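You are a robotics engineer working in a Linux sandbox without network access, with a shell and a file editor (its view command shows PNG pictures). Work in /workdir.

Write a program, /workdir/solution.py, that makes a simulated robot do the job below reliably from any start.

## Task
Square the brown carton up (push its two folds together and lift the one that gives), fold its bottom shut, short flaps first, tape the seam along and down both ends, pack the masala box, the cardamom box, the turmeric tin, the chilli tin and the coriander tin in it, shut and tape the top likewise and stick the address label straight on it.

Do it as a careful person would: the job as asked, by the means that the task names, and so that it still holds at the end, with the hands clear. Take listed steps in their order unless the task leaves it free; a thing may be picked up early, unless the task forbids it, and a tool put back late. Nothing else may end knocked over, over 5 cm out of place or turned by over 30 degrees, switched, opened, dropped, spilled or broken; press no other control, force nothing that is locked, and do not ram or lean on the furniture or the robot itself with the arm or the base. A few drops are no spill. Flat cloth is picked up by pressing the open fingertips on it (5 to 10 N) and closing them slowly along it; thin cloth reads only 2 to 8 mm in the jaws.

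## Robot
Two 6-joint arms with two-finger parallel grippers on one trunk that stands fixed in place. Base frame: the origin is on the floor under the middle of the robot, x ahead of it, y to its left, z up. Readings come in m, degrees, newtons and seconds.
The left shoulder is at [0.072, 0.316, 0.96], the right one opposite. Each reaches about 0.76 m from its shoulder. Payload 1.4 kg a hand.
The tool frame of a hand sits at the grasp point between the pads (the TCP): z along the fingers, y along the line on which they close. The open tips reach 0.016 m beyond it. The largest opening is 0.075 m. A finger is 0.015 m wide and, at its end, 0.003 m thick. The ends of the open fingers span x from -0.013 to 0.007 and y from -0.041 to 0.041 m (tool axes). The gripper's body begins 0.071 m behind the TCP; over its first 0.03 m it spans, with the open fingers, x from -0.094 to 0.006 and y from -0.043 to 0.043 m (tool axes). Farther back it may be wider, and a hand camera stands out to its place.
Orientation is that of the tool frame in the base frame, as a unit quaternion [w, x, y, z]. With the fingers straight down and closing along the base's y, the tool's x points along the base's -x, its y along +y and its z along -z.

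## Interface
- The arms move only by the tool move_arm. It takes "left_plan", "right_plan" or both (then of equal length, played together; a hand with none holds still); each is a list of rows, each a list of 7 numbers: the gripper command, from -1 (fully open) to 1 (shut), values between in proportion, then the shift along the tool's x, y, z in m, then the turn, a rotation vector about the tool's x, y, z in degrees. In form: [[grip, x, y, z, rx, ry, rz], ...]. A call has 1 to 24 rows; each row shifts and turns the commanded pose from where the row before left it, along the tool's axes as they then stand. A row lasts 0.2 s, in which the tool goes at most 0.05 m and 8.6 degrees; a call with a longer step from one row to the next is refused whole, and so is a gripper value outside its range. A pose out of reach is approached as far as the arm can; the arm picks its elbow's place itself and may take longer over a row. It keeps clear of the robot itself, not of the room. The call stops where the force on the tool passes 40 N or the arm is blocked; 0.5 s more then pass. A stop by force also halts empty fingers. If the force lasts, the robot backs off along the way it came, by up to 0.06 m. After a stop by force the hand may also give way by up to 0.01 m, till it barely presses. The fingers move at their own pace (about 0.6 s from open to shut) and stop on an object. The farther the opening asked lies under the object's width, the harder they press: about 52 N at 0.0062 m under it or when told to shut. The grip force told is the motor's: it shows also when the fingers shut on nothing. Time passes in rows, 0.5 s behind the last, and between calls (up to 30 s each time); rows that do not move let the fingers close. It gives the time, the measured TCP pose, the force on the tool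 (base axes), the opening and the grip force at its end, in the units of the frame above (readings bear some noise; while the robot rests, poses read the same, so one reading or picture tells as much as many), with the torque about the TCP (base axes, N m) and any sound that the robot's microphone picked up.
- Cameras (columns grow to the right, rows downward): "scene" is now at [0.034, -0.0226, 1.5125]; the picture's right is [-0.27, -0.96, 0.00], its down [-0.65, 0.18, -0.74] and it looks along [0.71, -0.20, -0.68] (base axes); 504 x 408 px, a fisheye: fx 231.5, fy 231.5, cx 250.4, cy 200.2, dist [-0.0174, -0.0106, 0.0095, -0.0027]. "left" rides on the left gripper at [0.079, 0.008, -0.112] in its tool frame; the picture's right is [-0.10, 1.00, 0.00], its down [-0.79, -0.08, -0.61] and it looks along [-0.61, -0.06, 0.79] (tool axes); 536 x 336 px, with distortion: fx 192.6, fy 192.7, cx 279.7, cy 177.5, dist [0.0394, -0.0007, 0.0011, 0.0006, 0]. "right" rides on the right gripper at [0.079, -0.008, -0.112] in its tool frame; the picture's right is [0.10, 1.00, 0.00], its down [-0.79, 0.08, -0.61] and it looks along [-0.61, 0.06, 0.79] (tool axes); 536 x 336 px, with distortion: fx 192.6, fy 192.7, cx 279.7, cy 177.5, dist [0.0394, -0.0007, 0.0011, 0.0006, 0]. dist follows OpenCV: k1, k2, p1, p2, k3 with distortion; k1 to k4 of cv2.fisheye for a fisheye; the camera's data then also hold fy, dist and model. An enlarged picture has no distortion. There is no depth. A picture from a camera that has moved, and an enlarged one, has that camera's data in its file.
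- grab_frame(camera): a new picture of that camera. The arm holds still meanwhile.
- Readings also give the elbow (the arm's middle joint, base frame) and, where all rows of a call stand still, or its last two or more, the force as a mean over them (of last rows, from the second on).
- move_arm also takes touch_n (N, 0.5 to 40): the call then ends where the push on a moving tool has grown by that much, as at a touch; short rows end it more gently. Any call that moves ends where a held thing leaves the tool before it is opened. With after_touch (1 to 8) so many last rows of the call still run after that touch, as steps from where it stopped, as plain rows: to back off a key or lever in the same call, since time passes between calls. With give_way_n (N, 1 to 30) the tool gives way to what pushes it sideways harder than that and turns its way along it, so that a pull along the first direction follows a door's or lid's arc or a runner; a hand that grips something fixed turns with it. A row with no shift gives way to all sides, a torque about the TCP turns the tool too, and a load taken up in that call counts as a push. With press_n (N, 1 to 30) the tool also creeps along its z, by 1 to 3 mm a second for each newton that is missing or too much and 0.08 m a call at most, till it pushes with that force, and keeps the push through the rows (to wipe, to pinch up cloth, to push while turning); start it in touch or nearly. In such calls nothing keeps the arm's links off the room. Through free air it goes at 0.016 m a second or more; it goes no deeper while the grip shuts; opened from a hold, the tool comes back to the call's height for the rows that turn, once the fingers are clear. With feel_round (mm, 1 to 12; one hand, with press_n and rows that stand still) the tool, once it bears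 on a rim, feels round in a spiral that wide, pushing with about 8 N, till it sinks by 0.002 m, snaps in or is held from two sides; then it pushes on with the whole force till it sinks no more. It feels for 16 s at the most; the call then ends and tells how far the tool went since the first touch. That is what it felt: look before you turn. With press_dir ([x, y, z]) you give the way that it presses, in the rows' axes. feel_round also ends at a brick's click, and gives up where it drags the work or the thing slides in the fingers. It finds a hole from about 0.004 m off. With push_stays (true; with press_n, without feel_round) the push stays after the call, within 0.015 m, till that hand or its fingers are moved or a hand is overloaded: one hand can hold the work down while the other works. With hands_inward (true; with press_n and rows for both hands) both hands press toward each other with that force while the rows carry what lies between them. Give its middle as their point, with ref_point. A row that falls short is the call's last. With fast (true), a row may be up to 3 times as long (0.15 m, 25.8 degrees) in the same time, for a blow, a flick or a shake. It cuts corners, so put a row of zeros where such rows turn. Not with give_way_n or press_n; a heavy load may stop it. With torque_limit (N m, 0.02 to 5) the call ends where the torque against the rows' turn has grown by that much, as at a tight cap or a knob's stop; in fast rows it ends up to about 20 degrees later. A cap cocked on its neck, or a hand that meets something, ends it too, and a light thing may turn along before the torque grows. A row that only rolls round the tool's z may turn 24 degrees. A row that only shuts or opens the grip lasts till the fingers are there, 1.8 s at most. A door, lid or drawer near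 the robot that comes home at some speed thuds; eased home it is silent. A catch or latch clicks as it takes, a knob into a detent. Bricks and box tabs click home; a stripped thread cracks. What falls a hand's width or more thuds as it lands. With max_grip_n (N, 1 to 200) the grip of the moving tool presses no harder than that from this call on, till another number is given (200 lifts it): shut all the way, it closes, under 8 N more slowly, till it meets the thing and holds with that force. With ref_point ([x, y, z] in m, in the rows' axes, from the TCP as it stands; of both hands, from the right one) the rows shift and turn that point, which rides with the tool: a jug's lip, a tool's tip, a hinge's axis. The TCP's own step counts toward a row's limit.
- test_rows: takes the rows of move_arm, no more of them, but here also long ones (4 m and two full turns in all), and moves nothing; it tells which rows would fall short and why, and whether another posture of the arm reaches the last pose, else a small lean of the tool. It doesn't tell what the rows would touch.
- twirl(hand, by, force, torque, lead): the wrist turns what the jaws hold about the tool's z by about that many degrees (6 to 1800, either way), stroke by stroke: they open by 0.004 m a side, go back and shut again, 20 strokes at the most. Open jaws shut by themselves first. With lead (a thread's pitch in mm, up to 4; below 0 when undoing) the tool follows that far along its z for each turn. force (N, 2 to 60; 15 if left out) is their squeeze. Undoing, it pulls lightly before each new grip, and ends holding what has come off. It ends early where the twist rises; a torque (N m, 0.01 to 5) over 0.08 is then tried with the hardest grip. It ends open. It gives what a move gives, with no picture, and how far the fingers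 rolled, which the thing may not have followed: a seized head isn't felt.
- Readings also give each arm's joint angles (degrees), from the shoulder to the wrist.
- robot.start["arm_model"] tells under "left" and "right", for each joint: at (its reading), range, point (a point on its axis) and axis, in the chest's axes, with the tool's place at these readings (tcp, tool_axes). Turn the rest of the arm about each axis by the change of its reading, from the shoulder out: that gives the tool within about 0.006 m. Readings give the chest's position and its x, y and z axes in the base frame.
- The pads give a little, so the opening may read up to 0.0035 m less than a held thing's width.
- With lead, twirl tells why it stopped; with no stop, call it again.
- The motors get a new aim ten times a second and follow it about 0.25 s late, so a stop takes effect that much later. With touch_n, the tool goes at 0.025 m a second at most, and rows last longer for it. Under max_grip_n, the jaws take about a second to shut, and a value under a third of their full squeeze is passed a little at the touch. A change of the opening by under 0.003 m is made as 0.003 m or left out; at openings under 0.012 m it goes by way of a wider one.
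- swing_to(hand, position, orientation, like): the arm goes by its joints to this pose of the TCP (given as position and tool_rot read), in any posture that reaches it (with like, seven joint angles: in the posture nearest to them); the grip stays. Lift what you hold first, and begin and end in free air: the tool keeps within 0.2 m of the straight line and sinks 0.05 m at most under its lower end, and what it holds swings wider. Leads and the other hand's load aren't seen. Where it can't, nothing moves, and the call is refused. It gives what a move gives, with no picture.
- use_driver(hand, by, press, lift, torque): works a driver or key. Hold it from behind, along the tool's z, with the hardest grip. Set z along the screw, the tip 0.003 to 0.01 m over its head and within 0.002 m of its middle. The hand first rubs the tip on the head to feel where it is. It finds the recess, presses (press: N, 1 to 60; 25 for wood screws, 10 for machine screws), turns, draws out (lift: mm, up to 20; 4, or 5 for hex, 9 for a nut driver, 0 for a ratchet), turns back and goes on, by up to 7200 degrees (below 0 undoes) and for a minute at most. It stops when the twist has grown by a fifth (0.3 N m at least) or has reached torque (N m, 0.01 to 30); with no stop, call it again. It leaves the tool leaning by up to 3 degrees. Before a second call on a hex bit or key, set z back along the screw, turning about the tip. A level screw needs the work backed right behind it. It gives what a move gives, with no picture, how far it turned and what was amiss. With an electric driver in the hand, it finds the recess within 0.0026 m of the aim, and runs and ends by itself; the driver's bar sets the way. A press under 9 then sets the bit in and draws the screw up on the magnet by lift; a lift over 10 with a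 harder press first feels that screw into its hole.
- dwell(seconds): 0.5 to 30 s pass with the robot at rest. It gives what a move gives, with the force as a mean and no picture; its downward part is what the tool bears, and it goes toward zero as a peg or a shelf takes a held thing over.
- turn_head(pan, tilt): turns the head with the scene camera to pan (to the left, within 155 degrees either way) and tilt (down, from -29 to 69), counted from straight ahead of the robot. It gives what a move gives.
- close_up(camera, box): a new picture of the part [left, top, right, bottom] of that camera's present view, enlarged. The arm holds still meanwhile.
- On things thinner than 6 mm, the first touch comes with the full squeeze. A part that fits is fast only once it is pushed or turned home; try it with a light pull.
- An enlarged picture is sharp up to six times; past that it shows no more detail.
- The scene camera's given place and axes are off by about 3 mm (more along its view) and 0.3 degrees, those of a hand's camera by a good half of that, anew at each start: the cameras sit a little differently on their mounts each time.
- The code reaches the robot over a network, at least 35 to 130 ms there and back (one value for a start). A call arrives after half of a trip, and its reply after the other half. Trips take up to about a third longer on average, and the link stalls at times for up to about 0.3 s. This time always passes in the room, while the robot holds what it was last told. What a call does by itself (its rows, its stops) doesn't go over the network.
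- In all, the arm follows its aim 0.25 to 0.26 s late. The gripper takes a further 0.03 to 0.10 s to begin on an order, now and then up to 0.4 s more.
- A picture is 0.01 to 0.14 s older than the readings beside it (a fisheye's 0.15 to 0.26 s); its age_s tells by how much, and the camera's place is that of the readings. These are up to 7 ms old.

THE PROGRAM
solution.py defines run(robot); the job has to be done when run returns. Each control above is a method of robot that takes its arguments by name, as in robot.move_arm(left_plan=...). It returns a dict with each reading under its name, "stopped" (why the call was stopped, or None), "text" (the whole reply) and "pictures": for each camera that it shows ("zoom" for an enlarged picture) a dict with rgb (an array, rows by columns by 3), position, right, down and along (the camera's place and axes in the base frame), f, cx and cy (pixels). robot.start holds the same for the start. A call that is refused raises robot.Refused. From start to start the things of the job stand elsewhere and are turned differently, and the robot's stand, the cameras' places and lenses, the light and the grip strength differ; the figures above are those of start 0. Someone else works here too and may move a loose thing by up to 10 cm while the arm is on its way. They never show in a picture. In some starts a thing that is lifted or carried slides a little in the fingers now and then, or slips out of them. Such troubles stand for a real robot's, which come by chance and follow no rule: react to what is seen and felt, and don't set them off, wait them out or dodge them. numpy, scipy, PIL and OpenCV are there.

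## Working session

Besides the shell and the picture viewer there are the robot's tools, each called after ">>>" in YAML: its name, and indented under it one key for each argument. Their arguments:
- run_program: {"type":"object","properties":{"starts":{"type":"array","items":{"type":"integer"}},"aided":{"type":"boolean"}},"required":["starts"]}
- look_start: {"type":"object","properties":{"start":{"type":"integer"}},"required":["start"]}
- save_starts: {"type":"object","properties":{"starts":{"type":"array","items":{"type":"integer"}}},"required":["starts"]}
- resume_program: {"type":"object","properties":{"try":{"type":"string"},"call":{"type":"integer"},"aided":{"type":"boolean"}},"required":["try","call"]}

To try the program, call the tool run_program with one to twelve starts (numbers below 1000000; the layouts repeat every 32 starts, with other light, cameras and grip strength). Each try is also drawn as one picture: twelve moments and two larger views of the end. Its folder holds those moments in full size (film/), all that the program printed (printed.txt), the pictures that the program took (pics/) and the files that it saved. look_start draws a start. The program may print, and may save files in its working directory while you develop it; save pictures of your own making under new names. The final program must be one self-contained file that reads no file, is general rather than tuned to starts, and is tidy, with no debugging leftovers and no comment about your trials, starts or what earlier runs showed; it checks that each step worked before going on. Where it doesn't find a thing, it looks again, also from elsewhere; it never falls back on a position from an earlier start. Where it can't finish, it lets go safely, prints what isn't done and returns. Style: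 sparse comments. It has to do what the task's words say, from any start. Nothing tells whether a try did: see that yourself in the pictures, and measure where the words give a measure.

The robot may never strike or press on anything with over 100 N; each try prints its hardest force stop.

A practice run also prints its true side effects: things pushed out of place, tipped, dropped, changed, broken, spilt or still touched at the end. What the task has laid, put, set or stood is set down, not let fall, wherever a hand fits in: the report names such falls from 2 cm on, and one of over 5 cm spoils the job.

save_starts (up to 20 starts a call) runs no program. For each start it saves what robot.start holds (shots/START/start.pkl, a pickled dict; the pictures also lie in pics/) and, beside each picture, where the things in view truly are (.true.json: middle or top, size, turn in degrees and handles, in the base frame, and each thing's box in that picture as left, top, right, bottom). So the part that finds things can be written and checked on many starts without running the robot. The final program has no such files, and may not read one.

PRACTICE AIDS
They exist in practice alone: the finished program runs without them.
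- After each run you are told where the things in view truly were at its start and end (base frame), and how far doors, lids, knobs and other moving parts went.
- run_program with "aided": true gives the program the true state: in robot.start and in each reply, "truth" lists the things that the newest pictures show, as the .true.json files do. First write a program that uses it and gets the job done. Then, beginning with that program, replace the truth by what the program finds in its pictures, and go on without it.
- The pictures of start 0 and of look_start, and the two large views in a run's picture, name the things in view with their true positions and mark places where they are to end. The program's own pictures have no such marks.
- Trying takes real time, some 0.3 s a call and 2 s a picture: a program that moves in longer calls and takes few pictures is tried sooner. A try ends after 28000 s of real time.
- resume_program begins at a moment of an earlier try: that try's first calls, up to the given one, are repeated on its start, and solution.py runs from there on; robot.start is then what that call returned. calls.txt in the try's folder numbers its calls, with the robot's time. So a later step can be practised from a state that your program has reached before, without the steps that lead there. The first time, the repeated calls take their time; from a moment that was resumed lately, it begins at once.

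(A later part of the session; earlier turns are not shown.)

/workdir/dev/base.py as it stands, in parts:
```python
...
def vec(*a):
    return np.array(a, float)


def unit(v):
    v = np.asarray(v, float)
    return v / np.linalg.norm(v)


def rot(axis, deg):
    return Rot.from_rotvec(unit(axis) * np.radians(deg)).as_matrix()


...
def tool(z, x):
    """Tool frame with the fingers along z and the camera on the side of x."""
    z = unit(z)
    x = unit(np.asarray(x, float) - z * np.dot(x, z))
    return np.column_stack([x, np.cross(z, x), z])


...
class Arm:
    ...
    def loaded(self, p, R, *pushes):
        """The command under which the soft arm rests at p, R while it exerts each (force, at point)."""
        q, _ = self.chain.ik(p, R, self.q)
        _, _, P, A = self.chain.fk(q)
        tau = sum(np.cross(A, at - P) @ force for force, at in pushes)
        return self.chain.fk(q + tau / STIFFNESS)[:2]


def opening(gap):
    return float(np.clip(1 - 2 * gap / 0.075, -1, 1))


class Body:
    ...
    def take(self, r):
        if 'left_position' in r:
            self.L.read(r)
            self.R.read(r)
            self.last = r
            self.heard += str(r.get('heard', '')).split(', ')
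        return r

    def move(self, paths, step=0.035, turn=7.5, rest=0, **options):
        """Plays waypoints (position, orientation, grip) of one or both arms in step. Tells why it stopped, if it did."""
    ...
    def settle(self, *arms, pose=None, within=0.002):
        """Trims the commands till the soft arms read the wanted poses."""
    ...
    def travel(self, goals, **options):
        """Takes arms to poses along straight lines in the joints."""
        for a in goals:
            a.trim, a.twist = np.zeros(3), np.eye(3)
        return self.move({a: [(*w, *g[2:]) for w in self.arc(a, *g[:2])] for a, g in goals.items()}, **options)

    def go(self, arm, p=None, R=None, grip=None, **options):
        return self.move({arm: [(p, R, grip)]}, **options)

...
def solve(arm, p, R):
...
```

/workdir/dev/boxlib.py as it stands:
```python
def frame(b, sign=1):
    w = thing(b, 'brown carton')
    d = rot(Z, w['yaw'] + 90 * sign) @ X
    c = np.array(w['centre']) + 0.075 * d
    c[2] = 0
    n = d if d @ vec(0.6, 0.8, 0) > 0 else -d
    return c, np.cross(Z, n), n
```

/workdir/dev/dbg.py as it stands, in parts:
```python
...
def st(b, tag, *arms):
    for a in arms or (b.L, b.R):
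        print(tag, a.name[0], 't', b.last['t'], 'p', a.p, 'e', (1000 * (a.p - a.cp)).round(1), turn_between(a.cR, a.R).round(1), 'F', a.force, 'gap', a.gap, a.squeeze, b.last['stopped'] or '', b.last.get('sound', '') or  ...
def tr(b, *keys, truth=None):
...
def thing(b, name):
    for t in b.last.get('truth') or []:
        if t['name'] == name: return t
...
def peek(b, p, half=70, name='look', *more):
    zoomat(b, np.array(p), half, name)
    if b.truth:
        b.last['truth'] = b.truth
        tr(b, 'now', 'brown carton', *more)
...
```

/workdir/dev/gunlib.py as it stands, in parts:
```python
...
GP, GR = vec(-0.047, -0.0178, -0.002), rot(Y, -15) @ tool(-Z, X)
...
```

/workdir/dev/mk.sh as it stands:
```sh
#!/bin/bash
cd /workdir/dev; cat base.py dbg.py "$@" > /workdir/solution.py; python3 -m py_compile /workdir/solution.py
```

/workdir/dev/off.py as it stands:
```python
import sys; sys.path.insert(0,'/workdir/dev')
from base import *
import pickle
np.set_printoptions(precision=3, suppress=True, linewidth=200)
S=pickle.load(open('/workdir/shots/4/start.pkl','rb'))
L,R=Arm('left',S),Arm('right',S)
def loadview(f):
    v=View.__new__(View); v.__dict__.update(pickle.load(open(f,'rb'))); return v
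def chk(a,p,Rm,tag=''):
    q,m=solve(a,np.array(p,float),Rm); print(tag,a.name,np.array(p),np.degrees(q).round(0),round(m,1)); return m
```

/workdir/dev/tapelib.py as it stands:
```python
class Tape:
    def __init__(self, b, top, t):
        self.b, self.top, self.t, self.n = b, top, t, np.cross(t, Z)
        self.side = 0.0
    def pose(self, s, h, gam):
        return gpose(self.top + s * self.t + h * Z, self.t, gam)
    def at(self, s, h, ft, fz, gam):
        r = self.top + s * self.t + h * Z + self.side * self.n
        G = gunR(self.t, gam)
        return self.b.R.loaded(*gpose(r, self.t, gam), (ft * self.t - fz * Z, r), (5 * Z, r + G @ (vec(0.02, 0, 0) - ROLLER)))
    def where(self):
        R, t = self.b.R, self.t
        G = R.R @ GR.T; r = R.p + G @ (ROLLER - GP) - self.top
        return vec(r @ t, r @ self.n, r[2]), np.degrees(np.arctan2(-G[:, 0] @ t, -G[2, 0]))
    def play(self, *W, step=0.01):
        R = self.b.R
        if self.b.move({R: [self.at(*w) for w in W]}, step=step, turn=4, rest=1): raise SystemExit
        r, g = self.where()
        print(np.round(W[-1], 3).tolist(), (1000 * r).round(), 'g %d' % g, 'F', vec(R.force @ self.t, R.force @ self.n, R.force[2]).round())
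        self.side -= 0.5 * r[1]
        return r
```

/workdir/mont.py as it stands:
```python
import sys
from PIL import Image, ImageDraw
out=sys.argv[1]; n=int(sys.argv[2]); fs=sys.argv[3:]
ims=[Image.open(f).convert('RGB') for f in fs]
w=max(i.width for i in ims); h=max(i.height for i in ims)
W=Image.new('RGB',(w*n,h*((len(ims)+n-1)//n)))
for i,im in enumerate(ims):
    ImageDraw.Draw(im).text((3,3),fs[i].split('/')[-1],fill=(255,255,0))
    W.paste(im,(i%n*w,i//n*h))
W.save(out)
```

```bash
cd /workdir/dev; cat > t10.py <<'EOF'
from off import *
for hd,c in ((62,vec(0.44,0.01,0)),(75,vec(0.42,0.01,0)),(90,vec(0.42,0.0,0)),(62,vec(0.40,0.01,0))):
  n=rot(Z,hd)@X; f=np.cross(n,Z)
  for beta in (45,60):
    print('hd',hd,c,'beta',beta)
    for z in (0.81,0.87,0.92,0.96):
        row=[]
        for phi in (-10,0,15,30,60,75,90,105):
            d=-Z*np.cos(np.radians(phi))+f*np.sin(np.radians(phi)); ms=[]
            for a in (L,R):
                zz=d*np.cos(np.radians(beta))-a.side*n*np.sin(np.radians(beta))
                Rt=tool(zz,-a.side*n)
                ms.append(solve(a,c+z*Z+a.side*0.075*n-0.016*zz,Rt)[1])
            row.append('%d:%3d/%3d'%(phi,*ms))
        print('  ',z,' '.join(row))
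EOF
python3 t10.py
```

```text
hd 62 [0.44 0.01 0.  ] beta 45
   0.81 -10:-99/-32 0:  6/-30 15: 31/-25 30: 36/-18 60: 25/ -5 75: 21/-24 90:  0/-41 105:-28/-54
   0.87 -10:-99/-32 0: -2/-30 15: 22/-25 30: 36/-18 60: 25/  0 75: 21/-10 90:  5/-33 105:-25/-50
   0.92 -10:-99/-32 0:-17/-30 15: 13/-25 30: 36/-18 60: 25/  0 75: 21/  6 90: 12/-19 105:-20/-41
   0.96 -10:-99/-32 0:-99/-30 15:  5/-25 30: 29/-18 60: 25/  0 75: 21/ 13 90: 19/ -4 105:-15/-29
hd 62 [0.44 0.01 0.  ] beta 60
   0.81 -10:-99/-42 0:-99/-36 15:  8/-27 30: 24/-17 60: 12/-17 75:  7/-29 90:  5/-40 105:-11/-49
   0.87 -10:-99/-42 0:-99/-36 15:  1/-27 30: 20/-17 60: 12/ -3 75:  7/-18 90:  5/-31 105:-11/-42
   0.92 -10:-99/-42 0:-99/-36 15: -6/-27 30: 12/-17 60: 12/  3 75:  7/ -2 90:  5/-18 105:-11/-32
   0.96 -10:-99/-42 0:-99/-36 15:-16/-27 30:  5/-17 60: 12/  3 75:  7/ 13 90:  5/ -3 105:-13/-19
hd 75 [0.42 0.01 0.  ] beta 45
   0.81 -10: 25/-12 0: 37/-11 15: 37/ -9 30: 37/ -4 60: 34/ -5 75:  7/-26 90:-17/-43 105:-37/-54
   0.87 -10: 16/-12 0: 30/-11 15: 37/ -9 30: 37/ -4 60: 34/  8 75: 17/-12 90: -9/-34 105:-32/-50
   0.92 -10:  7/-12 0: 21/-11 15: 37/ -9 30: 37/ -4 60: 34/  8 75: 29/  5 90:  0/-20 105:-25/-41
   0.96 -10:  0/-12 0: 13/-11 15: 34/ -9 30: 37/ -4 60: 34/  8 75: 31/ 14 90:  8/ -5 105:-18/-29
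hd 75 [0.42 0.01 0.  ] beta 60
   0.81 -10: 21/-21 0: 29/-17 15: 26/-12 30: 24/ -5 60: 19/-10 75: 18/-24 90: -7/-36 105:-30/-46
   0.87 -10: 14/-21 0: 26/-17 15: 26/-12 30: 24/ -5 60: 19/  3 75: 18/-12 90:  0/-27 105:-25/-39
   0.92 -10:  6/-21 0: 18/-17 15: 26/-12 30: 24/ -5 60: 19/ 10 75: 18/  1 90:  7/-14 105:-19/-29
   0.96 -10:  0/-21 0: 11/-17 15: 26/-12 30: 24/ -5 60: 19/ 10 75: 18/ 15 90: 15/ -1 105:-13/-18
hd 90 [0.42 0.   0.  ] beta 45
   0.81 -10: 14/ 14 0: 13/ 13 15: 13/ 13 30: 14/ 14 60: 10/ 10 75:-13/-13 90:-32/-32 105:-46/-46
   0.87 -10: 14/ 14 0: 13/ 13 15: 13/ 13 30: 14/ 14 60: 20/ 20 75:  0/  0 90:-23/-23 105:-41/-41
   0.92 -10: 14/ 14 0: 13/ 13 15: 13/ 13 30: 14/ 14 60: 20/ 20 75: 13/ 14 90:-11/-11 105:-32/-32
   0.96 -10: 14/ 14 0: 13/ 13 15: 13/ 13 30: 14/ 14 60: 20/ 20 75: 23/ 23 90:  0/  0 105:-23/-23
hd 90 [0.42 0.   0.  ] beta 60
   0.81 -10: 13/ 14 0: 13/ 14 15: 14/ 14 30: 16/ 16 60: 12/ 12 75: -5/ -5 90:-22/-22 105:-35/-35
   0.87 -10: 13/ 14 0: 13/ 14 15: 14/ 14 30: 16/ 16 60: 21/ 21 75:  4/  4 90:-13/-13 105:-29/-29
   0.92 -10: 13/ 14 0: 13/ 13 15: 14/ 14 30: 16/ 16 60: 21/ 21 75: 15/ 15 90: -3/ -3 105:-21/-21
   0.96 -10: 13/ 14 0: 13/ 13 15: 14/ 14 30: 16/ 16 60: 21/ 21 75: 24/ 24 90:  6/  6 105:-12/-12
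hd 62 [0.4  0.01 0.  ] beta 45
   0.81 -10:  5/-35 0: 20/-33 15: 41/-28 30: 36/-21 60: 26/-13 75: 22/-33 90: -9/-51 105:-37/-63
   0.87 -10: -3/-35 0: 11/-33 15: 31/-28 30: 36/-21 60: 26/ -2 75: 22/-18 90: -2/-42 105:-33/-60
   0.92 -10:-13/-35 0:  2/-33 15: 23/-28 30: 36/-21 60: 26/ -2 75: 22/  3 90:  5/-27 105:-27/-51
   0.96 -10:-24/-35 0: -6/-33 15: 15/-28 30: 36/-21 60: 26/ -2 75: 22/  8 90: 13/ -9 105:-21/-38
hd 62 [0.4  0.01 0.  ] beta 60
   0.81 -10: -5/-44 0:  6/-38 15: 22/-29 30: 24/-19 60: 13/-29 75:  8/-41 90:  1/-51 105:-12/-59
   0.87 -10:-12/-44 0:  0/-38 15: 15/-29 30: 24/-19 60: 13/-13 75:  8/-29 90:  5/-43 105:-12/-54
   0.92 -10:-19/-44 0: -8/-38 15:  7/-29 30: 23/-19 60: 13/  2 75:  8/ -9 90:  5/-27 105:-12/-43
   0.96 -10:-28/-44 0:-15/-38 15:  0/-29 30: 16/-19 60: 13/  2 75:  8/  6 90:  5/ -9 105:-12/-27
```

```bash
cd /workdir/dev; cat > t10.py <<'EOF'
from off import *
for hd,c in ((62,vec(0.44,0.01,0)),(67,vec(0.45,0.0,0)),(55,vec(0.42,0.02,0))):
  n=rot(Z,hd)@X; f=np.cross(n,Z)
  for beta in (40,50):
    print('hd',hd,c,'beta',beta)
    for z in (0.85,0.87,0.92):
        row=[]
        for phi in (-10,0,15,30,60,75,90,100):
            d=-Z*np.cos(np.radians(phi))+f*np.sin(np.radians(phi))
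            zz=d*np.cos(np.radians(beta))-n*np.sin(np.radians(beta))
            row.append('%d:%3d'%(phi,solve(L,c+z*Z+0.075*n-0.016*zz,tool(zz,-n))[1]))
        print('  ',z,' '.join(row))
  for beta in (50,60,65):
    zz=-Z*np.cos(np.radians(beta))+n*np.sin(np.radians(beta))
    for z in (0.85,0.92):
        print('  R',beta,z,[round(solve(R,c+z*Z-0.075*n-0.016*zz,tool(zz,-n)@rot(Z,r))[1]) for r in (-90,-45,0,45,90)])
EOF
python3 t10.py; tail -2 ../runs/038_start28/calls.txt
```

```text
hd 62 [0.44 0.01 0.  ] beta 40
   0.85 -10:-99 0:  4 15: 30 30: 40 60: 30 75: 27 90:  0 100:-19
   0.87 -10:-99 0:  1 15: 27 30: 40 60: 30 75: 27 90:  2 100:-17
   0.92 -10:-99 0:-11 15: 17 30: 40 60: 30 75: 27 90:  9 100:-11
hd 62 [0.44 0.01 0.  ] beta 50
   0.85 -10:-99 0: -4 15: 20 30: 31 60: 20 75: 16 90:  6 100:-17
   0.87 -10:-99 0: -8 15: 17 30: 31 60: 20 75: 16 90:  8 100:-15
   0.92 -10:-99 0:-99 15:  8 30: 30 60: 20 75: 16 90: 14 100:-10
  R 50 0.85 [6, 38, 45, 48, 45]
  R 50 0.92 [6, 46, 53, 55, 52]
  R 60 0.85 [10, 29, 36, 39, 38]
  R 60 0.92 [10, 36, 43, 45, 43]
  R 65 0.85 [12, 25, 32, 36, 35]
  R 65 0.92 [12, 31, 38, 41, 39]
hd 67 [0.45 0.   0.  ] beta 40
   0.85 -10:-10 0: 13 15: 38 30: 42 60: 35 75: 27 90: -2 100:-18
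   0.87 -10:-99 0:  9 15: 35 30: 42 60: 35 75: 30 90:  0 100:-17
   0.92 -10:-99 0:  0 15: 26 30: 42 60: 35 75: 33 90:  8 100:-10
hd 67 [0.45 0.   0.  ] beta 50
   0.85 -10:-99 0:  7 15: 31 30: 32 60: 24 75: 22 90:  3 100:-14
   0.87 -10:-99 0:  4 15: 28 30: 32 60: 24 75: 22 90:  6 100:-12
   0.92 -10:-99 0: -4 15: 20 30: 32 60: 24 75: 22 90: 13 100: -7
  R 50 0.85 [-3, 42, 50, 52, 50]
  R 50 0.92 [-3, 43, 55, 52, 50]
  R 60 0.85 [1, 33, 41, 45, 42]
  R 60 0.92 [1, 40, 48, 45, 42]
  R 65 0.85 [4, 30, 37, 41, 39]
  R 65 0.92 [4, 35, 43, 41, 39]
hd 55 [0.42 0.02 0.  ] beta 40
   0.85 -10:-99 0: -4 15: 21 30: 39 60: 25 75: 19 90:  1 100:-23
   0.87 -10:-99 0: -8 15: 17 30: 39 60: 25 75: 19 90:  4 100:-21
   0.92 -10:-99 0:-99 15:  8 30: 30 60: 25 75: 19 90: 11 100:-16
hd 55 [0.42 0.02 0.  ] beta 50
   0.85 -10:-99 0:-99 15:  7 30: 27 60: 17 75: 10 90:  7 100:-13
   0.87 -10:-99 0:-99 15:  4 30: 24 60: 17 75: 10 90:  7 100:-13
   0.92 -10:-99 0:-99 15: -4 30: 15 60: 17 75: 10 90:  7 100:-17
  R 50 0.85 [18, 33, 38, 39, 35]
  R 50 0.92 [18, 41, 47, 47, 41]
  R 60 0.85 [18, 23, 28, 30, 27]
  R 60 0.92 [20, 30, 36, 36, 32]
  R 65 0.85 [15, 20, 24, 26, 25]
  R 65 0.92 [19, 25, 31, 32, 28]
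159 316.6 s move_arm
160 316.6 s close_up
```

```bash
cd /workdir/dev; cat > e22.py <<'EOF'
def run(robot):
    b = Body(robot); L, R = b.L, b.R
    gc, G = vec(0.375, -0.215, 0.769), rot(Z, -41)
    h = gc + G @ GP
    b.travel({R: (h + 0.12 * Z, G @ GR, 1)}); b.go(R, h + 0.04 * Z, step=0.015); b.settle(R)
    b.go(R, h - 0.002 * Z, step=0.008); st(b, 'park', R); b.go(R, grip=-1); b.go(R, R.cp + 0.1 * Z, step=0.02)
    peek(b, (0.43, 0.0, 0.85), 70, 'parked', 'red tape gun'); c, t, n = frame(b); print(c, t, n)
    def hands(P, n, phi, F, off=0.0):
        d = rot(n, -phi) @ -Z
        zl = unit(d - n); Rl = tool(zl, -n)
        zr = unit(-Z + 1.8 * n); Rr = tool(zr, -n)
        tl, tr_ = P + (0.0765 + off) * n, P - (0.0765 + off) * n
        pl, pr = tl - Rl @ vec(0.005, 0, 0.016), tr_ - Rr @ vec(-0.005, 0, 0.016)
        return {L: (*L.loaded(pl, Rl, (-F * n, tl)), opening(0.055)), R: (*R.loaded(pr, Rr, (F * n, tr_)), 1)}
    P = c + 0.868 * Z
    b.travel({a: (w[0] + 0.08 * Z, w[1], w[2]) for a, w in hands(P, n, 85, 0, 0.04).items()})
    b.move({a: [w] for a, w in hands(P, n, 85, 0, 0.02).items()}, step=0.02); b.settle(L, R); st(b, 'near')
    b.move({a: [w] for a, w in hands(P, n, 85, 9).items()}, step=0.006, turn=2, rest=2); st(b, 'pinch')
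    peek(b, P, 70, 'pinch')
    n0 = np.degrees(np.arctan2(n[1], n[0])); P1 = vec(0.41, 0.02, 0)
    way = []
    for s, z in ((0, 0.895), (0.17, 0.91), (0.33, 0.92), (0.5, 0.92), (0.67, 0.91), (0.83, 0.895), (1, 0.87)):
        way.append(hands(c + (P1 - c) * s + z * Z, rot(Z, n0 + (70 - n0) * s) @ X, 85 - 90 * s, 9))
    b.move({a: [w[a] for w in way[:4]] for a in (L, R)}, step=0.012, turn=4); st(b, 'mid'); peek(b, P, 70, 'mid')
    b.move({a: [w[a] for w in way[4:]] for a in (L, R)}, step=0.012, turn=4); st(b, 'end'); peek(b, P, 70, 'end')
    n = rot(Z, 70) @ X
    b.move({a: [w] for a, w in hands(P1 + 0.845 * Z, n, -5, 9).items()}, step=0.006, rest=1); st(b, 'down')
    b.move({a: [w, (w[0] + 0.12 * Z + 0.02 * a.side * n,)] for a, w in hands(P1 + 0.85 * Z, n, 0, 0, 0.03).items()}, step=0.012)
    peek(b, P, 70, 'free')
    print([x for x in b.last['truth'] if 'top flap' in x['name']])
    b.go(R)
EOF
./mk.sh boxlib.py gunlib.py tapelib.py e22.py
```

```text
(no output)
```

>>> resume_program:
  try: "038_start28"
  call: 159
  aided: true

```text
start 28: the program ran to its end; ended at 357 s after 24 calls; force stops 0; side effects: none; picture: runs/039_start28/film.png
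truly, at the start (base frame, m): brown carton middle [0.415, 0.075, 0.742], turned -90.0 degrees; masala box middle [0.49, 0.444, 0.758], turned -144.0 degrees; brown carton inside top [0.37, 0.075, 0.818], turned -90.0 degrees; cardamom box middle [0.553, 0.277, 0.758], turned 27.0 degrees; turmeric tin middle [0.27, 0.364, 0.76], turned -55.0 degrees; chilli tin middle [0.374, 0.37, 0.76], turned 18.0 degrees; coriander tin middle [0.624, 0.187, 0.76], turned -115.0 degrees; address label middle [0.405, -0.43, 0.815], turned -90.0 degrees; label feeder middle [0.431, -0.43, 0.777], turned -90.0 degrees; red tape gun middle [0.438, -0.281, 0.769], turned 2.0 degrees; brown carton left bottom flap middle [0.33, 0.11, 0.748], turned to 0.0 degrees (shut 90.0, open 0.0); brown carton left wall middle [0.415, 0.11, 0.748], turned to 2.0 degrees (shut 90.0, open 0.0); brown carton front bottom flap middle [0.326, 0.075, 0.742], turned to 0.0 degrees (shut 90.0, open 0.0); brown carton left top flap middle [0.5, 0.11, 0.748], turned to 0.0 degrees (shut 90.0, open 0.0); brown carton right bottom flap middle [0.33, -0.11, 0.744], turned to -0.0 degrees (shut 90.0, open 0.0); brown carton front top flap middle [0.504, 0.075, 0.742], turned to 0.0 degrees (shut 90.0, open 0.0)
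truly, at the end (base frame, m): brown carton middle [0.379, -0.059, 0.866], turned -15.0 degrees; masala box middle [0.49, 0.444, 0.758], turned -144.0 degrees; brown carton inside top [0.399, 0.015, 0.911], turned -15.0 degrees; cardamom box middle [0.553, 0.277, 0.758], turned 27.0 degrees; turmeric tin middle [0.27, 0.364, 0.76], turned -55.0 degrees; chilli tin middle [0.374, 0.37, 0.76], turned 18.0 degrees; coriander tin middle [0.624, 0.187, 0.76], turned -115.0 degrees; address label middle [0.405, -0.43, 0.815], turned -90.0 degrees; brown carton front bottom flap middle [0.389, -0.022, 0.917], turned to 90.2 degrees (shut 90.0, open 0.0); brown carton back wall middle [0.424, 0.088, 0.866], turned to 92.6 degrees (shut 90.0, open 0.0); brown carton back bottom flap middle [0.415, 0.051, 0.917], turned to 90.3 degrees (shut 90.0, open 0.0); brown carton right bottom flap middle [0.474, -0.002, 0.912], turned to 91.3 degrees (shut 90.0, open 0.0); brown carton left bottom flap middle [0.33, 0.032, 0.913], turned to 90.3 degrees (shut 90.0, open 0.0); brown carton front top flap middle [0.38, -0.058, 0.778], turned to 1.3 degrees (shut 90.0, open 0.0); brown carton right wall middle [0.51, -0.013, 0.866], turned to 87.4 degrees (shut 90.0, open 0.0); brown carton back top flap middle [0.424, 0.089, 0.778], turned to -1.2 degrees (shut 90.0, open 0.0)
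truly, parts that move: brown carton left bottom flap turns from 90 (shut) to 0 (open) degrees: 0 at the start, 0 to 90.9 on the way, 90.3 at the end; brown carton left wall turns from 90 (shut) to 0 (open) degrees: 2 at the start, 2 to 87.4 on the way, 87.4 at the end; brown carton front bottom flap turns from 90 (shut) to 0 (open) degrees: 0 at the start, 0 to 90.3 on the way, 90.2 at the end; brown carton left top flap turns from 90 (shut) to 0 (open) degrees: 0 at the start, 0 to 0 on the way, -0 at the end; brown carton right bottom flap turns from 90 (shut) to 0 (open) degrees: -0 at the start, -0 to 92 on the way, 91.3 at the end; brown carton front top flap turns from 90 (shut) to 0 (open) degrees: 0 at the start, 0 to 5.9 on the way, 1.3 at the end; brown carton back bottom flap turns from 90 (shut) to 0 (open) degrees: 90.4 at the start, 90.3 to 90.4 on the way, 90.3 at the end; brown carton back wall turns from 90 (shut) to 0 (open) degrees: 92.6 at the start, 92.6 to 92.6 on the way, 92.6 at the end
 58.2  
   truth: bbf=90; brown carton [0.421, -0.075, 0.866] yaw -23.0 tilt 90; bw=93; fbf=90; ftf=1; lbf=91; lw=87; rbf=92; red tape gun [0.372, -0.222, 0.769] yaw -42.0 tilt 0
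[ 0.4503 -0.006   0.    ] [-0.9205  0.3907  0.    ] [0.3907 0.9205 0.    ]
near l t 340.7 p [0.4876 0.0998 0.8687] e [1.1 0.2 0. ] [-0.   0.1  0. ] F [-2.1  0.7  3.2] gap 0.0548 0.0  
near r t 340.7 p [ 0.4068 -0.1098  0.8713] e [ 0.6  0.1 -0.1] [-0.  -0.2  0. ] F [-1.2 -0.7  1.3] gap 0.0 42.8  
pinch l t 343.1 p [0.4728 0.0808 0.8689] e [10.3  5.7 -0.4] [ 0.4 -3.1  0.2] F [ 3.96  8.58 -0.38] gap 0.0551 0.4  
pinch r t 343.1 p [ 0.4213 -0.0877  0.8773] e [ -2.6  -9.1 -13.7] [1.6 3.2 2.3] F [-6.32 -9.49  1.01] gap 0.0 42.2  
   truth: bbf=90; brown carton [0.436, -0.078, 0.869] yaw -18.0 tilt 91; btf=1; bw=93; fbf=90; ftf=1; lbf=91; lw=87; rbf=92
mid l t 346.9 p [0.4569 0.0896 0.9344] e [10.2  3.6 -0.2] [ 1.5 -2.1  1.5] F [-2.5  6.9  0.6] gap 0.0551 0.6  
mid r t 346.9 p [ 0.4082 -0.0781  0.9302] e [  2.8 -11.7 -12.8] [2.6 3.1 1.5] F [ 3.7 -6.6 -1. ] gap 0.0 42.9  
   truth: bbf=90; brown carton [0.395, -0.063, 0.866] yaw -10.0 tilt 90; btf=1; bw=93; fbf=90; ftf=1; lbf=90; rbf=91; rw=87
end l t 350.4 p [0.4499 0.0898 0.9252] e [13.  -5.5 35.6] [4.9 8.8 2.4] F [ 0.4 13.  16.3] gap 0.0548 0.2  
end r t 350.4 p [ 0.3889 -0.0684  0.8788] e [  0.9 -14.7 -15.2] [3.2 4.6 2.3] F [ -2.2 -10.1   2.1] gap 0.0 43.4  
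   truth: bbf=90; brown carton [0.386, -0.056, 0.866] yaw -13.0 tilt 90; bw=93; fbf=90; ftf=3; lbf=90; lw=87; rbf=91; rw=87
down l t 352.4 p [0.4534 0.0845 0.9201] e [ 16.6 -10.8  55.5] [ 6.2 14.5  2.2] F [ 1.7 13.7 23.7] gap 0.0548 0.2  
down r t 352.4 p [ 0.3837 -0.071   0.8477] e [ -4.6 -17.4 -21.4] [2.3 6.2 4. ] F [ -2.7 -12.7   1.9] gap 0.0 43.0  
   [t=355.9] left hand out of reach, approached as far as the arm can: row 15 (row 15: joint 4 at its end (1 is at the shoulder); short by 0.013 m and 0.0 degrees)
   truth: bbf=90; brown carton [0.379, -0.059, 0.866] yaw -15.0 tilt 90; btf=-1; bw=93; fbf=90; ftf=1; lbf=90; rbf=91; rw=87
[{'name': 'brown carton front top flap', 'centre': [0.38, -0.058, 0.778], 'handles': [[0.38, -0.057, 0.748]], 'moves': 'turns', 'axis': [0.97, -0.25, 0.0], 'pivot': [0.379, -0.059, 0.816], 'now': 1.3, 'shut_open': [90.0, 0.0]}, {'name': 'brown carton back top flap', 'centre': [0.424, 0.089, 0.778], 'handles': [[0.425, 0.09, 0.748]], 'moves': 'turns', 'axis': [-0.97, 0.25, 0.0], 'pivot': [0.424, 0.088, 0.816], 'now': -1.2, 'shut_open': [90.0, 0.0]}]
```

```bash
cd /workdir; python3 mont.py /tmp/a.png 3 runs/039_start28/p0[2-4]*.png; cat runs/039_start28/calls.txt | tail -25 | tr '\n' ';'
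```

```text
159 316.6 s move_arm;160 320.9 s move_arm;161 322.7 s move_arm;162 323.7 s move_arm;163 324.6 s move_arm;164 325.6 s move_arm;165 327.4 s move_arm;166 328.6 s move_arm;167 330.1 s move_arm;168 330.2 s grab_frame;169 330.3 s close_up;170 334.2 s move_arm;171 338.0 s move_arm;172 339.6 s move_arm;173 340.7 s move_arm;174 343.1 s move_arm;175 343.1 s close_up;176 346.9 s move_arm;177 347.0 s close_up;178 350.4 s move_arm;179 350.4 s close_up;180 352.4 s move_arm;181 355.9 s move_arm;182 356.0 s close_up;183 356.9 s move_arm;
```

View /tmp/a.png

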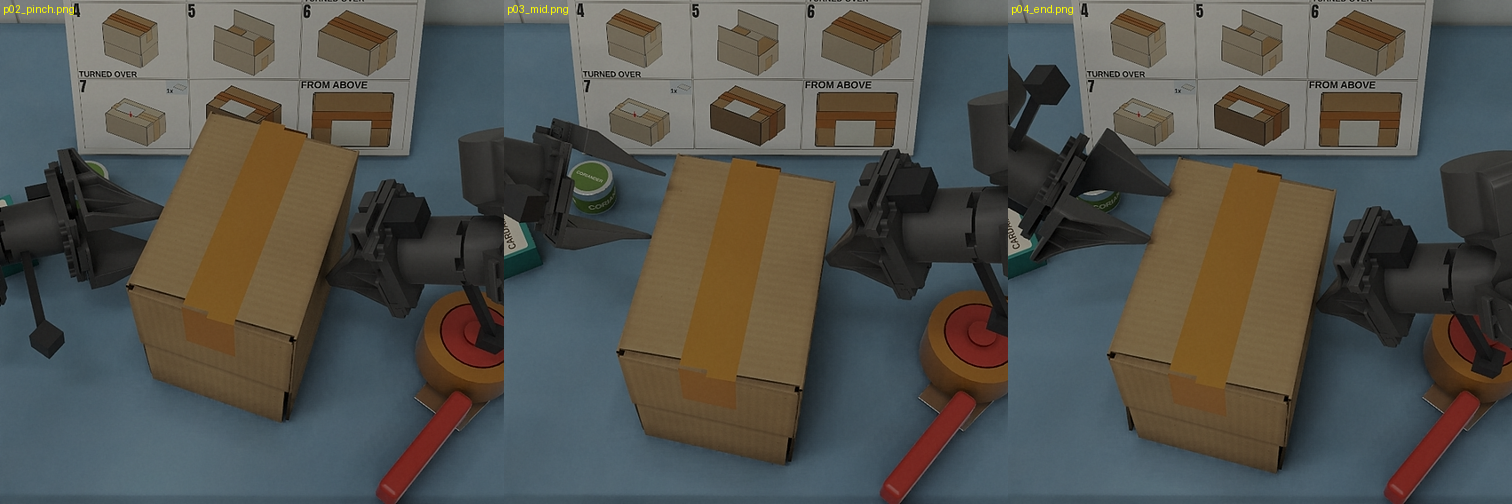

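```bash
cd /workdir/dev; cat > e23.py <<'EOF'
def run(robot):
    b = Body(robot); L, R = b.L, b.R
    peek(b, (0.43, 0.0, 0.85), 70)
    for i in range(4):
        b.move({a: [(a.cp + 0.008 * Z,)] for a in (L, R)}, step=0.004); st(b, i); tr(b, 'brown carton')
    b.take(robot.dwell(seconds=3)); peek(b, (0.43, 0.0, 0.85), 50)
EOF
./mk.sh boxlib.py gunlib.py tapelib.py e23.py
```

```text
(no output)
```

>>> resume_program:
  try: "039_start28"
  call: 174
  aided: true

```text
start 28: the program ran to its end; ended at 351 s after 8 calls; force stops 0; side effects: spice carton is still touched; spice carton back is still touched; picture: runs/040_start28/film.png
truly, at the start (base frame, m): brown carton middle [0.415, 0.075, 0.742], turned -90.0 degrees; masala box middle [0.49, 0.444, 0.758], turned -144.0 degrees; brown carton inside top [0.37, 0.075, 0.818], turned -90.0 degrees; cardamom box middle [0.553, 0.277, 0.758], turned 27.0 degrees; turmeric tin middle [0.27, 0.364, 0.76], turned -55.0 degrees; chilli tin middle [0.374, 0.37, 0.76], turned 18.0 degrees; coriander tin middle [0.624, 0.187, 0.76], turned -115.0 degrees; address label middle [0.405, -0.43, 0.815], turned -90.0 degrees; label feeder middle [0.431, -0.43, 0.777], turned -90.0 degrees; red tape gun middle [0.438, -0.281, 0.769], turned 2.0 degrees; brown carton left bottom flap middle [0.33, 0.11, 0.748], turned to 0.0 degrees (shut 90.0, open 0.0); brown carton left wall middle [0.415, 0.11, 0.748], turned to 2.0 degrees (shut 90.0, open 0.0); brown carton front bottom flap middle [0.326, 0.075, 0.742], turned to 0.0 degrees (shut 90.0, open 0.0); brown carton left top flap middle [0.5, 0.11, 0.748], turned to 0.0 degrees (shut 90.0, open 0.0); brown carton right bottom flap middle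 [0.33, -0.11, 0.744], turned to -0.0 degrees (shut 90.0, open 0.0); brown carton front top flap middle [0.504, 0.075, 0.742], turned to 0.0 degrees (shut 90.0, open 0.0)
truly, at the end (base frame, m): brown carton middle [0.444, -0.08, 0.897], turned -15.0 degrees; masala box middle [0.49, 0.444, 0.758], turned -144.0 degrees; brown carton inside top [0.465, -0.006, 0.941], turned -15.0 degrees; cardamom box middle [0.553, 0.277, 0.758], turned 27.0 degrees; turmeric tin middle [0.27, 0.364, 0.76], turned -55.0 degrees; chilli tin middle [0.374, 0.37, 0.76], turned 18.0 degrees; coriander tin middle [0.624, 0.187, 0.76], turned -115.0 degrees; address label middle [0.405, -0.43, 0.815], turned -90.0 degrees; brown carton back wall middle [0.492, 0.066, 0.896], turned to 92.6 degrees (shut 90.0, open 0.0); brown carton front bottom flap middle [0.455, -0.043, 0.947], turned to 90.2 degrees (shut 90.0, open 0.0); brown carton back bottom flap middle [0.481, 0.029, 0.947], turned to 90.3 degrees (shut 90.0, open 0.0); brown carton front top flap middle [0.445, -0.08, 0.808], turned to 0.8 degrees (shut 90.0, open 0.0); brown carton back top flap middle [0.492, 0.065, 0.807], turned to 0.9 degrees (shut 90.0, open 0.0); brown carton left bottom flap middle [0.397, 0.011, 0.943], turned to 90.6 degrees (shut 90.0, open 0.0); brown carton left wall middle [0.36, 0.023, 0.896], turned to 87.4 degrees (shut 90.0, open 0.0); brown carton right bottom flap middle [0.54, -0.025, 0.942], turned to 92.0 degrees (shut 90.0, open 0.0)
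truly, parts that move: brown carton left bottom flap turns from 90 (shut) to 0 (open) degrees: 0 at the start, 0 to 90.6 on the way, 90.6 at the end; brown carton left wall turns from 90 (shut) to 0 (open) degrees: 2 at the start, 2 to 87.4 on the way, 87.4 at the end; brown carton front bottom flap turns from 90 (shut) to 0 (open) degrees: 0 at the start, 0 to 90.2 on the way, 90.2 at the end; brown carton left top flap turns from 90 (shut) to 0 (open) degrees: 0 at the start, 0 to 0 on the way, -0 at the end; brown carton right bottom flap turns from 90 (shut) to 0 (open) degrees: -0 at the start, -0 to 92 on the way, 92 at the end; brown carton front top flap turns from 90 (shut) to 0 (open) degrees: 0 at the start, 0 to 0.8 on the way, 0.8 at the end; brown carton back bottom flap turns from 90 (shut) to 0 (open) degrees: 90.3 at the start, 90.3 to 90.3 on the way, 90.3 at the end; brown carton back wall turns from 90 (shut) to 0 (open) degrees: 92.6 at the start, 92.6 to 92.6 on the way, 92.6 at the end
restored from /workdir/runs/039_start28/state.pkl 0.0006 343.1
   truth: bbf=90; brown carton [0.436, -0.078, 0.869] yaw -18.0 tilt 91; btf=1; bw=93; fbf=90; ftf=1; lbf=91; lw=87; rbf=92
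0 l t 344.3 p [0.474  0.0804 0.8755] e [11.5  5.3 -1.8] [ 0.5 -3.7  0.5] F [ 4.5  8.8 -5.4] gap 0.0551 0.0  
0 r t 344.3 p [ 0.4235 -0.0883  0.8843] e [ -0.4  -9.7 -14.7] [2.  3.1 2. ] F [ -3.1 -10.   -3.5] gap 0.0 42.7  
   truth: brown carton [0.443, -0.08, 0.874] yaw -16.0 tilt 90
1 l t 345.3 p [0.4746 0.0805 0.8827] e [12.1  5.4 -2.6] [ 0.5 -3.8  0.5] F [ 5.3  8.9 -5.5] gap 0.0551 0.3  
1 r t 345.3 p [ 0.4246 -0.0884  0.8913] e [  0.7  -9.8 -15.7] [2.1 3.3 2.2] F [-3.3 -9.1 -3. ] gap 0.0 43.2  
   truth: brown carton [0.442, -0.08, 0.881] yaw -17.0 tilt 90
2 l t 346.3 p [0.4738 0.0806 0.8906] e [11.3  5.5 -2.7] [ 0.5 -3.8  0.5] F [ 4.7  8.7 -5. ] gap 0.0551 0.9  
2 r t 346.3 p [ 0.4261 -0.089   0.8997] e [  2.2 -10.4 -15.3] [2.3 3.4 2. ] F [-2.7 -7.3 -3.2] gap 0.0 43.0  
   truth: brown carton [0.444, -0.08, 0.889] yaw -15.0 tilt 90
3 l t 347.2 p [0.4745 0.0807 0.8995] e [12.   5.6 -1.8] [ 0.4 -3.8  0.7] F [ 4.4  8.3 -5.5] gap 0.0551 0.5  
3 r t 347.2 p [ 0.4259 -0.0889  0.9081] e [  2.  -10.3 -14.9] [2.4 3.  1.8] F [-2.8 -7.9 -3.8] gap 0.0 43.4  
   truth: brown carton [0.445, -0.08, 0.897] yaw -15.0 tilt 90
   truth: bbf=90; brown carton [0.444, -0.08, 0.897] yaw -15.0 tilt 90; btf=1; bw=93; fbf=90; ftf=1; lbf=91; lw=87; rbf=92; rw=87
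```

```bash
cd /workdir/dev; tail -4 ../runs/040_start28/calls.txt; cat > e23.py <<'EOF'
def run(robot):
    b = Body(robot); L, R = b.L, b.R
    c, n = vec(0.4503, -0.006, 0), vec(0.3907, 0.9205, 0)
    def hands(P, n, phi, F, off=0.0):
        d = rot(n, -phi) @ -Z
        zl = unit(d - n); Rl = tool(zl, -n)
        zr = unit(-Z + 1.8 * n); Rr = tool(zr, -n)
        tl, tr_ = P + (0.0765 + off) * n, P - (0.0765 + off) * n
        pl, pr = tl - Rl @ vec(0.005, 0, 0.016), tr_ - Rr @ vec(-0.005, 0, 0.016)
        return {L: (*L.loaded(pl, Rl, (-F * n, tl)), opening(0.055)), R: (*R.loaded(pr, Rr, (F * n, tr_)), 1)}
    b.move({a: [(a.cp + 0.02 * Z,)] for a in (L, R)}, step=0.004)
    for phi in (77, 69, 61, 53, 45):
        b.move({a: [w] for a, w in hands(c + 0.92 * Z, n, phi, 9).items()}, step=0.006, turn=3); st(b, phi)
        peek(b, (0.43, 0.0, 0.9), 50)
EOF
./mk.sh boxlib.py gunlib.py tapelib.py e23.py
```

```text
179 346.3 s move_arm
180 347.2 s move_arm
181 350.8 s dwell
182 350.9 s close_up
```

>>> resume_program:
  try: "040_start28"
  call: 180
  aided: true

```text
start 28: the program ran to its end; ended at 356 s after 12 calls; force stops 0; side effects: spice carton is still touched; spice carton back is still touched; picture: runs/041_start28/film.png
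truly, at the start (base frame, m): brown carton middle [0.415, 0.075, 0.742], turned -90.0 degrees; masala box middle [0.49, 0.444, 0.758], turned -144.0 degrees; brown carton inside top [0.37, 0.075, 0.818], turned -90.0 degrees; cardamom box middle [0.553, 0.277, 0.758], turned 27.0 degrees; turmeric tin middle [0.27, 0.364, 0.76], turned -55.0 degrees; chilli tin middle [0.374, 0.37, 0.76], turned 18.0 degrees; coriander tin middle [0.624, 0.187, 0.76], turned -115.0 degrees; address label middle [0.405, -0.43, 0.815], turned -90.0 degrees; label feeder middle [0.431, -0.43, 0.777], turned -90.0 degrees; red tape gun middle [0.438, -0.281, 0.769], turned 2.0 degrees; brown carton left bottom flap middle [0.33, 0.11, 0.748], turned to 0.0 degrees (shut 90.0, open 0.0); brown carton left wall middle [0.415, 0.11, 0.748], turned to 2.0 degrees (shut 90.0, open 0.0); brown carton front bottom flap middle [0.326, 0.075, 0.742], turned to 0.0 degrees (shut 90.0, open 0.0); brown carton left top flap middle [0.5, 0.11, 0.748], turned to 0.0 degrees (shut 90.0, open 0.0); brown carton right bottom flap middle [0.33, -0.11, 0.744], turned to -0.0 degrees (shut 90.0, open 0.0); brown carton front top flap middle [0.504, 0.075, 0.742], turned to 0.0 degrees (shut 90.0, open 0.0)
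truly, at the end (base frame, m): brown carton middle [0.42, -0.076, 0.866], turned -10.0 degrees; masala box middle [0.49, 0.444, 0.758], turned -144.0 degrees; brown carton inside top [0.434, 0.0, 0.911], turned -10.0 degrees; cardamom box middle [0.553, 0.277, 0.758], turned 27.0 degrees; turmeric tin middle [0.27, 0.364, 0.76], turned -55.0 degrees; chilli tin middle [0.374, 0.37, 0.76], turned 18.0 degrees; coriander tin middle [0.624, 0.187, 0.76], turned -115.0 degrees; address label middle [0.405, -0.43, 0.815], turned -90.0 degrees; brown carton front bottom flap middle [0.427, -0.038, 0.917], turned to 90.2 degrees (shut 90.0, open 0.0); brown carton back bottom flap middle [0.447, 0.037, 0.917], turned to 90.3 degrees (shut 90.0, open 0.0); brown carton back wall middle [0.453, 0.074, 0.866], turned to 92.6 degrees (shut 90.0, open 0.0); brown carton right bottom flap middle [0.51, -0.012, 0.912], turned to 91.6 degrees (shut 90.0, open 0.0); brown carton left bottom flap middle [0.364, 0.01, 0.913], turned to 90.6 degrees (shut 90.0, open 0.0); brown carton front top flap middle [0.421, -0.075, 0.778], turned to 1.2 degrees (shut 90.0, open 0.0); brown carton right wall middle [0.547, -0.02, 0.866], turned to 87.4 degrees (shut 90.0, open 0.0); brown carton back top flap middle [0.453, 0.073, 0.778], turned to 1.3 degrees (shut 90.0, open 0.0)
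truly, parts that move: brown carton left bottom flap turns from 90 (shut) to 0 (open) degrees: 0 at the start, 0 to 90.6 on the way, 90.6 at the end; brown carton left wall turns from 90 (shut) to 0 (open) degrees: 2 at the start, 2 to 87.4 on the way, 87.4 at the end; brown carton front bottom flap turns from 90 (shut) to 0 (open) degrees: 0 at the start, 0 to 90.2 on the way, 90.2 at the end; brown carton left top flap turns from 90 (shut) to 0 (open) degrees: 0 at the start, 0 to 0 on the way, -0 at the end; brown carton right bottom flap turns from 90 (shut) to 0 (open) degrees: -0 at the start, -0 to 92 on the way, 91.6 at the end; brown carton front top flap turns from 90 (shut) to 0 (open) degrees: 0 at the start, 0 to 1.2 on the way, 1.2 at the end; brown carton back wall turns from 90 (shut) to 0 (open) degrees: 92.6 at the start, 92.6 to 92.6 on the way, 92.6 at the end; brown carton back bottom flap turns from 90 (shut) to 0 (open) degrees: 90.3 at the start, 90.3 to 90.3 on the way, 90.3 at the end
restored from /workdir/runs/040_start28/state.pkl 0.0004 347.2
77 l t 350.0 p [0.4747 0.0797 0.9216] e [11.7  4.9 -2.6] [ 0.6 -3.4  0.7] F [ 2.6  9.5 -4. ] gap 0.0551 0.3  
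77 r t 350.0 p [ 0.4249 -0.0894  0.9282] e [  1.6 -10.6 -14.4] [2.4 3.2 1.9] F [ 1.2 -7.8 -1.3] gap 0.0 43.0  
   truth: bbf=90; brown carton [0.445, -0.081, 0.915] yaw -15.0 tilt 90; btf=1; bw=93; fbf=90; ftf=1; lbf=91; lw=87; rbf=92
69 l t 351.5 p [0.4751 0.0795 0.9244] e [11.3  5.1 -2.5] [ 0.8 -3.2  0.9] F [ 2.5  9.1 -3.8] gap 0.0551 0.1  
69 r t 351.5 p [ 0.4249 -0.0895  0.9282] e [  1.6 -10.7 -14.4] [2.4 3.1 2.1] F [ 1.5 -7.5 -2.1] gap 0.0 43.2  
   truth: bbf=90; brown carton [0.445, -0.081, 0.914] yaw -14.0 tilt 89; btf=1; bw=93; fbf=90; ftf=1; lbf=91; ltf=-0; lw=87
61 l t 352.9 p [0.4747 0.0784 0.9268] e [ 9.9  4.5 -2.6] [ 0.8 -2.8  1. ] F [ 0.3  8.  -2.6] gap 0.0551 1.2  
61 r t 352.9 p [ 0.4252 -0.0896  0.9285] e [  1.9 -10.8 -14.1] [2.5 3.  1.9] F [-0.1 -6.4  0. ] gap 0.0 43.2  
   truth: bbf=90; brown carton [0.414, -0.076, 0.872] yaw -13.0 tilt 92; btf=2; bw=93; fbf=90; ftf=1; lbf=91; lw=87; rtf=-0; rw=87
53 l t 354.3 p [0.4747 0.0778 0.9288] e [ 8.6  4.6 -2.8] [ 0.9 -2.4  1.2] F [ 1.1  6.6 -2.5] gap 0.0551 0.6  
53 r t 354.3 p [ 0.4253 -0.0897  0.9285] e [  2.  -10.9 -14.1] [2.5 3.3 1.9] F [ 1.8 -6.4 -1. ] gap 0.0 43.0  
   truth: bbf=90; brown carton [0.419, -0.077, 0.872] yaw -11.0 tilt 92; btf=1; bw=93; fbf=90; ftf=1; lbf=91; rbf=92; rw=87
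45 l t 355.6 p [0.4772 0.0768 0.9341] e [9.5 4.3 0.6] [ 1.2 -2.1  1.5] F [-3.4  7.9  0.4] gap 0.0551 0.4  
45 r t 355.6 p [ 0.4253 -0.0897  0.9285] e [  2.  -10.9 -14.1] [2.5 3.3 1.9] F [ 1.8 -6.5 -0.9] gap 0.0 43.7  
   truth: bbf=90; brown carton [0.42, -0.076, 0.866] yaw -10.0 tilt 90; btf=1; bw=93; fbf=90; ftf=1; lbf=91; rbf=92; rw=87
```

```bash
cd /workdir; python3 mont.py /tmp/a.png 3 runs/041_start28/p0[1-3]*.png
```

```text
(no output)
```

View /tmp/a.png

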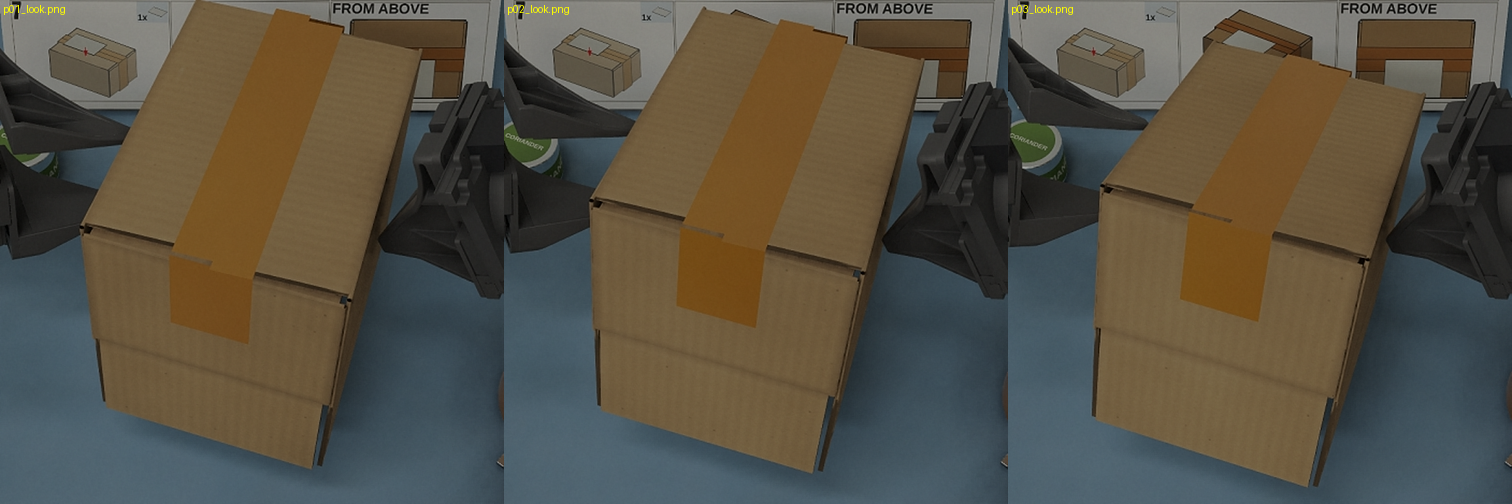

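```bash
cd /workdir/dev; cat > e23.py <<'EOF'
def run(robot):
    b = Body(robot); L, R = b.L, b.R
    c, n = vec(0.4503, -0.006, 0), vec(0.3907, 0.9205, 0)
    def hands(P, n, phi, F, off=0.0):
        d = rot(n, -phi) @ -Z
        zl = unit(d - n); Rl = tool(zl, -n)
        zr = unit(-Z + 1.8 * n); Rr = tool(zr, -n)
        tl, tr_ = P + (0.0765 + off) * n, P - (0.0765 + off) * n
        pl, pr = tl - Rl @ vec(0.005, 0, 0.016), tr_ - Rr @ vec(-0.005, 0, 0.016)
        return {L: (*L.loaded(pl, Rl, (-F * n, tl)), opening(0.055)), R: (*R.loaded(pr, Rr, (F * n, tr_)), 1)}
    def show(tag):
        w = thing(b, 'brown carton'); print(tag, b.last['t'], w and (w['centre'], w['yaw'], w['tilt'], w['foot_top_z']), L.force, R.force)
    b.move({a: [(a.cp + 0.02 * Z,)] for a in (L, R)}, step=0.004); show('up')
    for d in (0.02, -0.04, 0.04, -0.04, 0.02):
        b.move({a: [(a.cp + d * X,)] for a in (L, R)}, step=0.008); show(d)
    for phi in range(81, 40, -4):
        b.move({a: [w] for a, w in hands(c + 0.92 * Z, n, phi, 14).items()}, step=0.006, turn=3); show(phi)
EOF
./mk.sh boxlib.py gunlib.py tapelib.py e23.py
```

```text
(no output)
```

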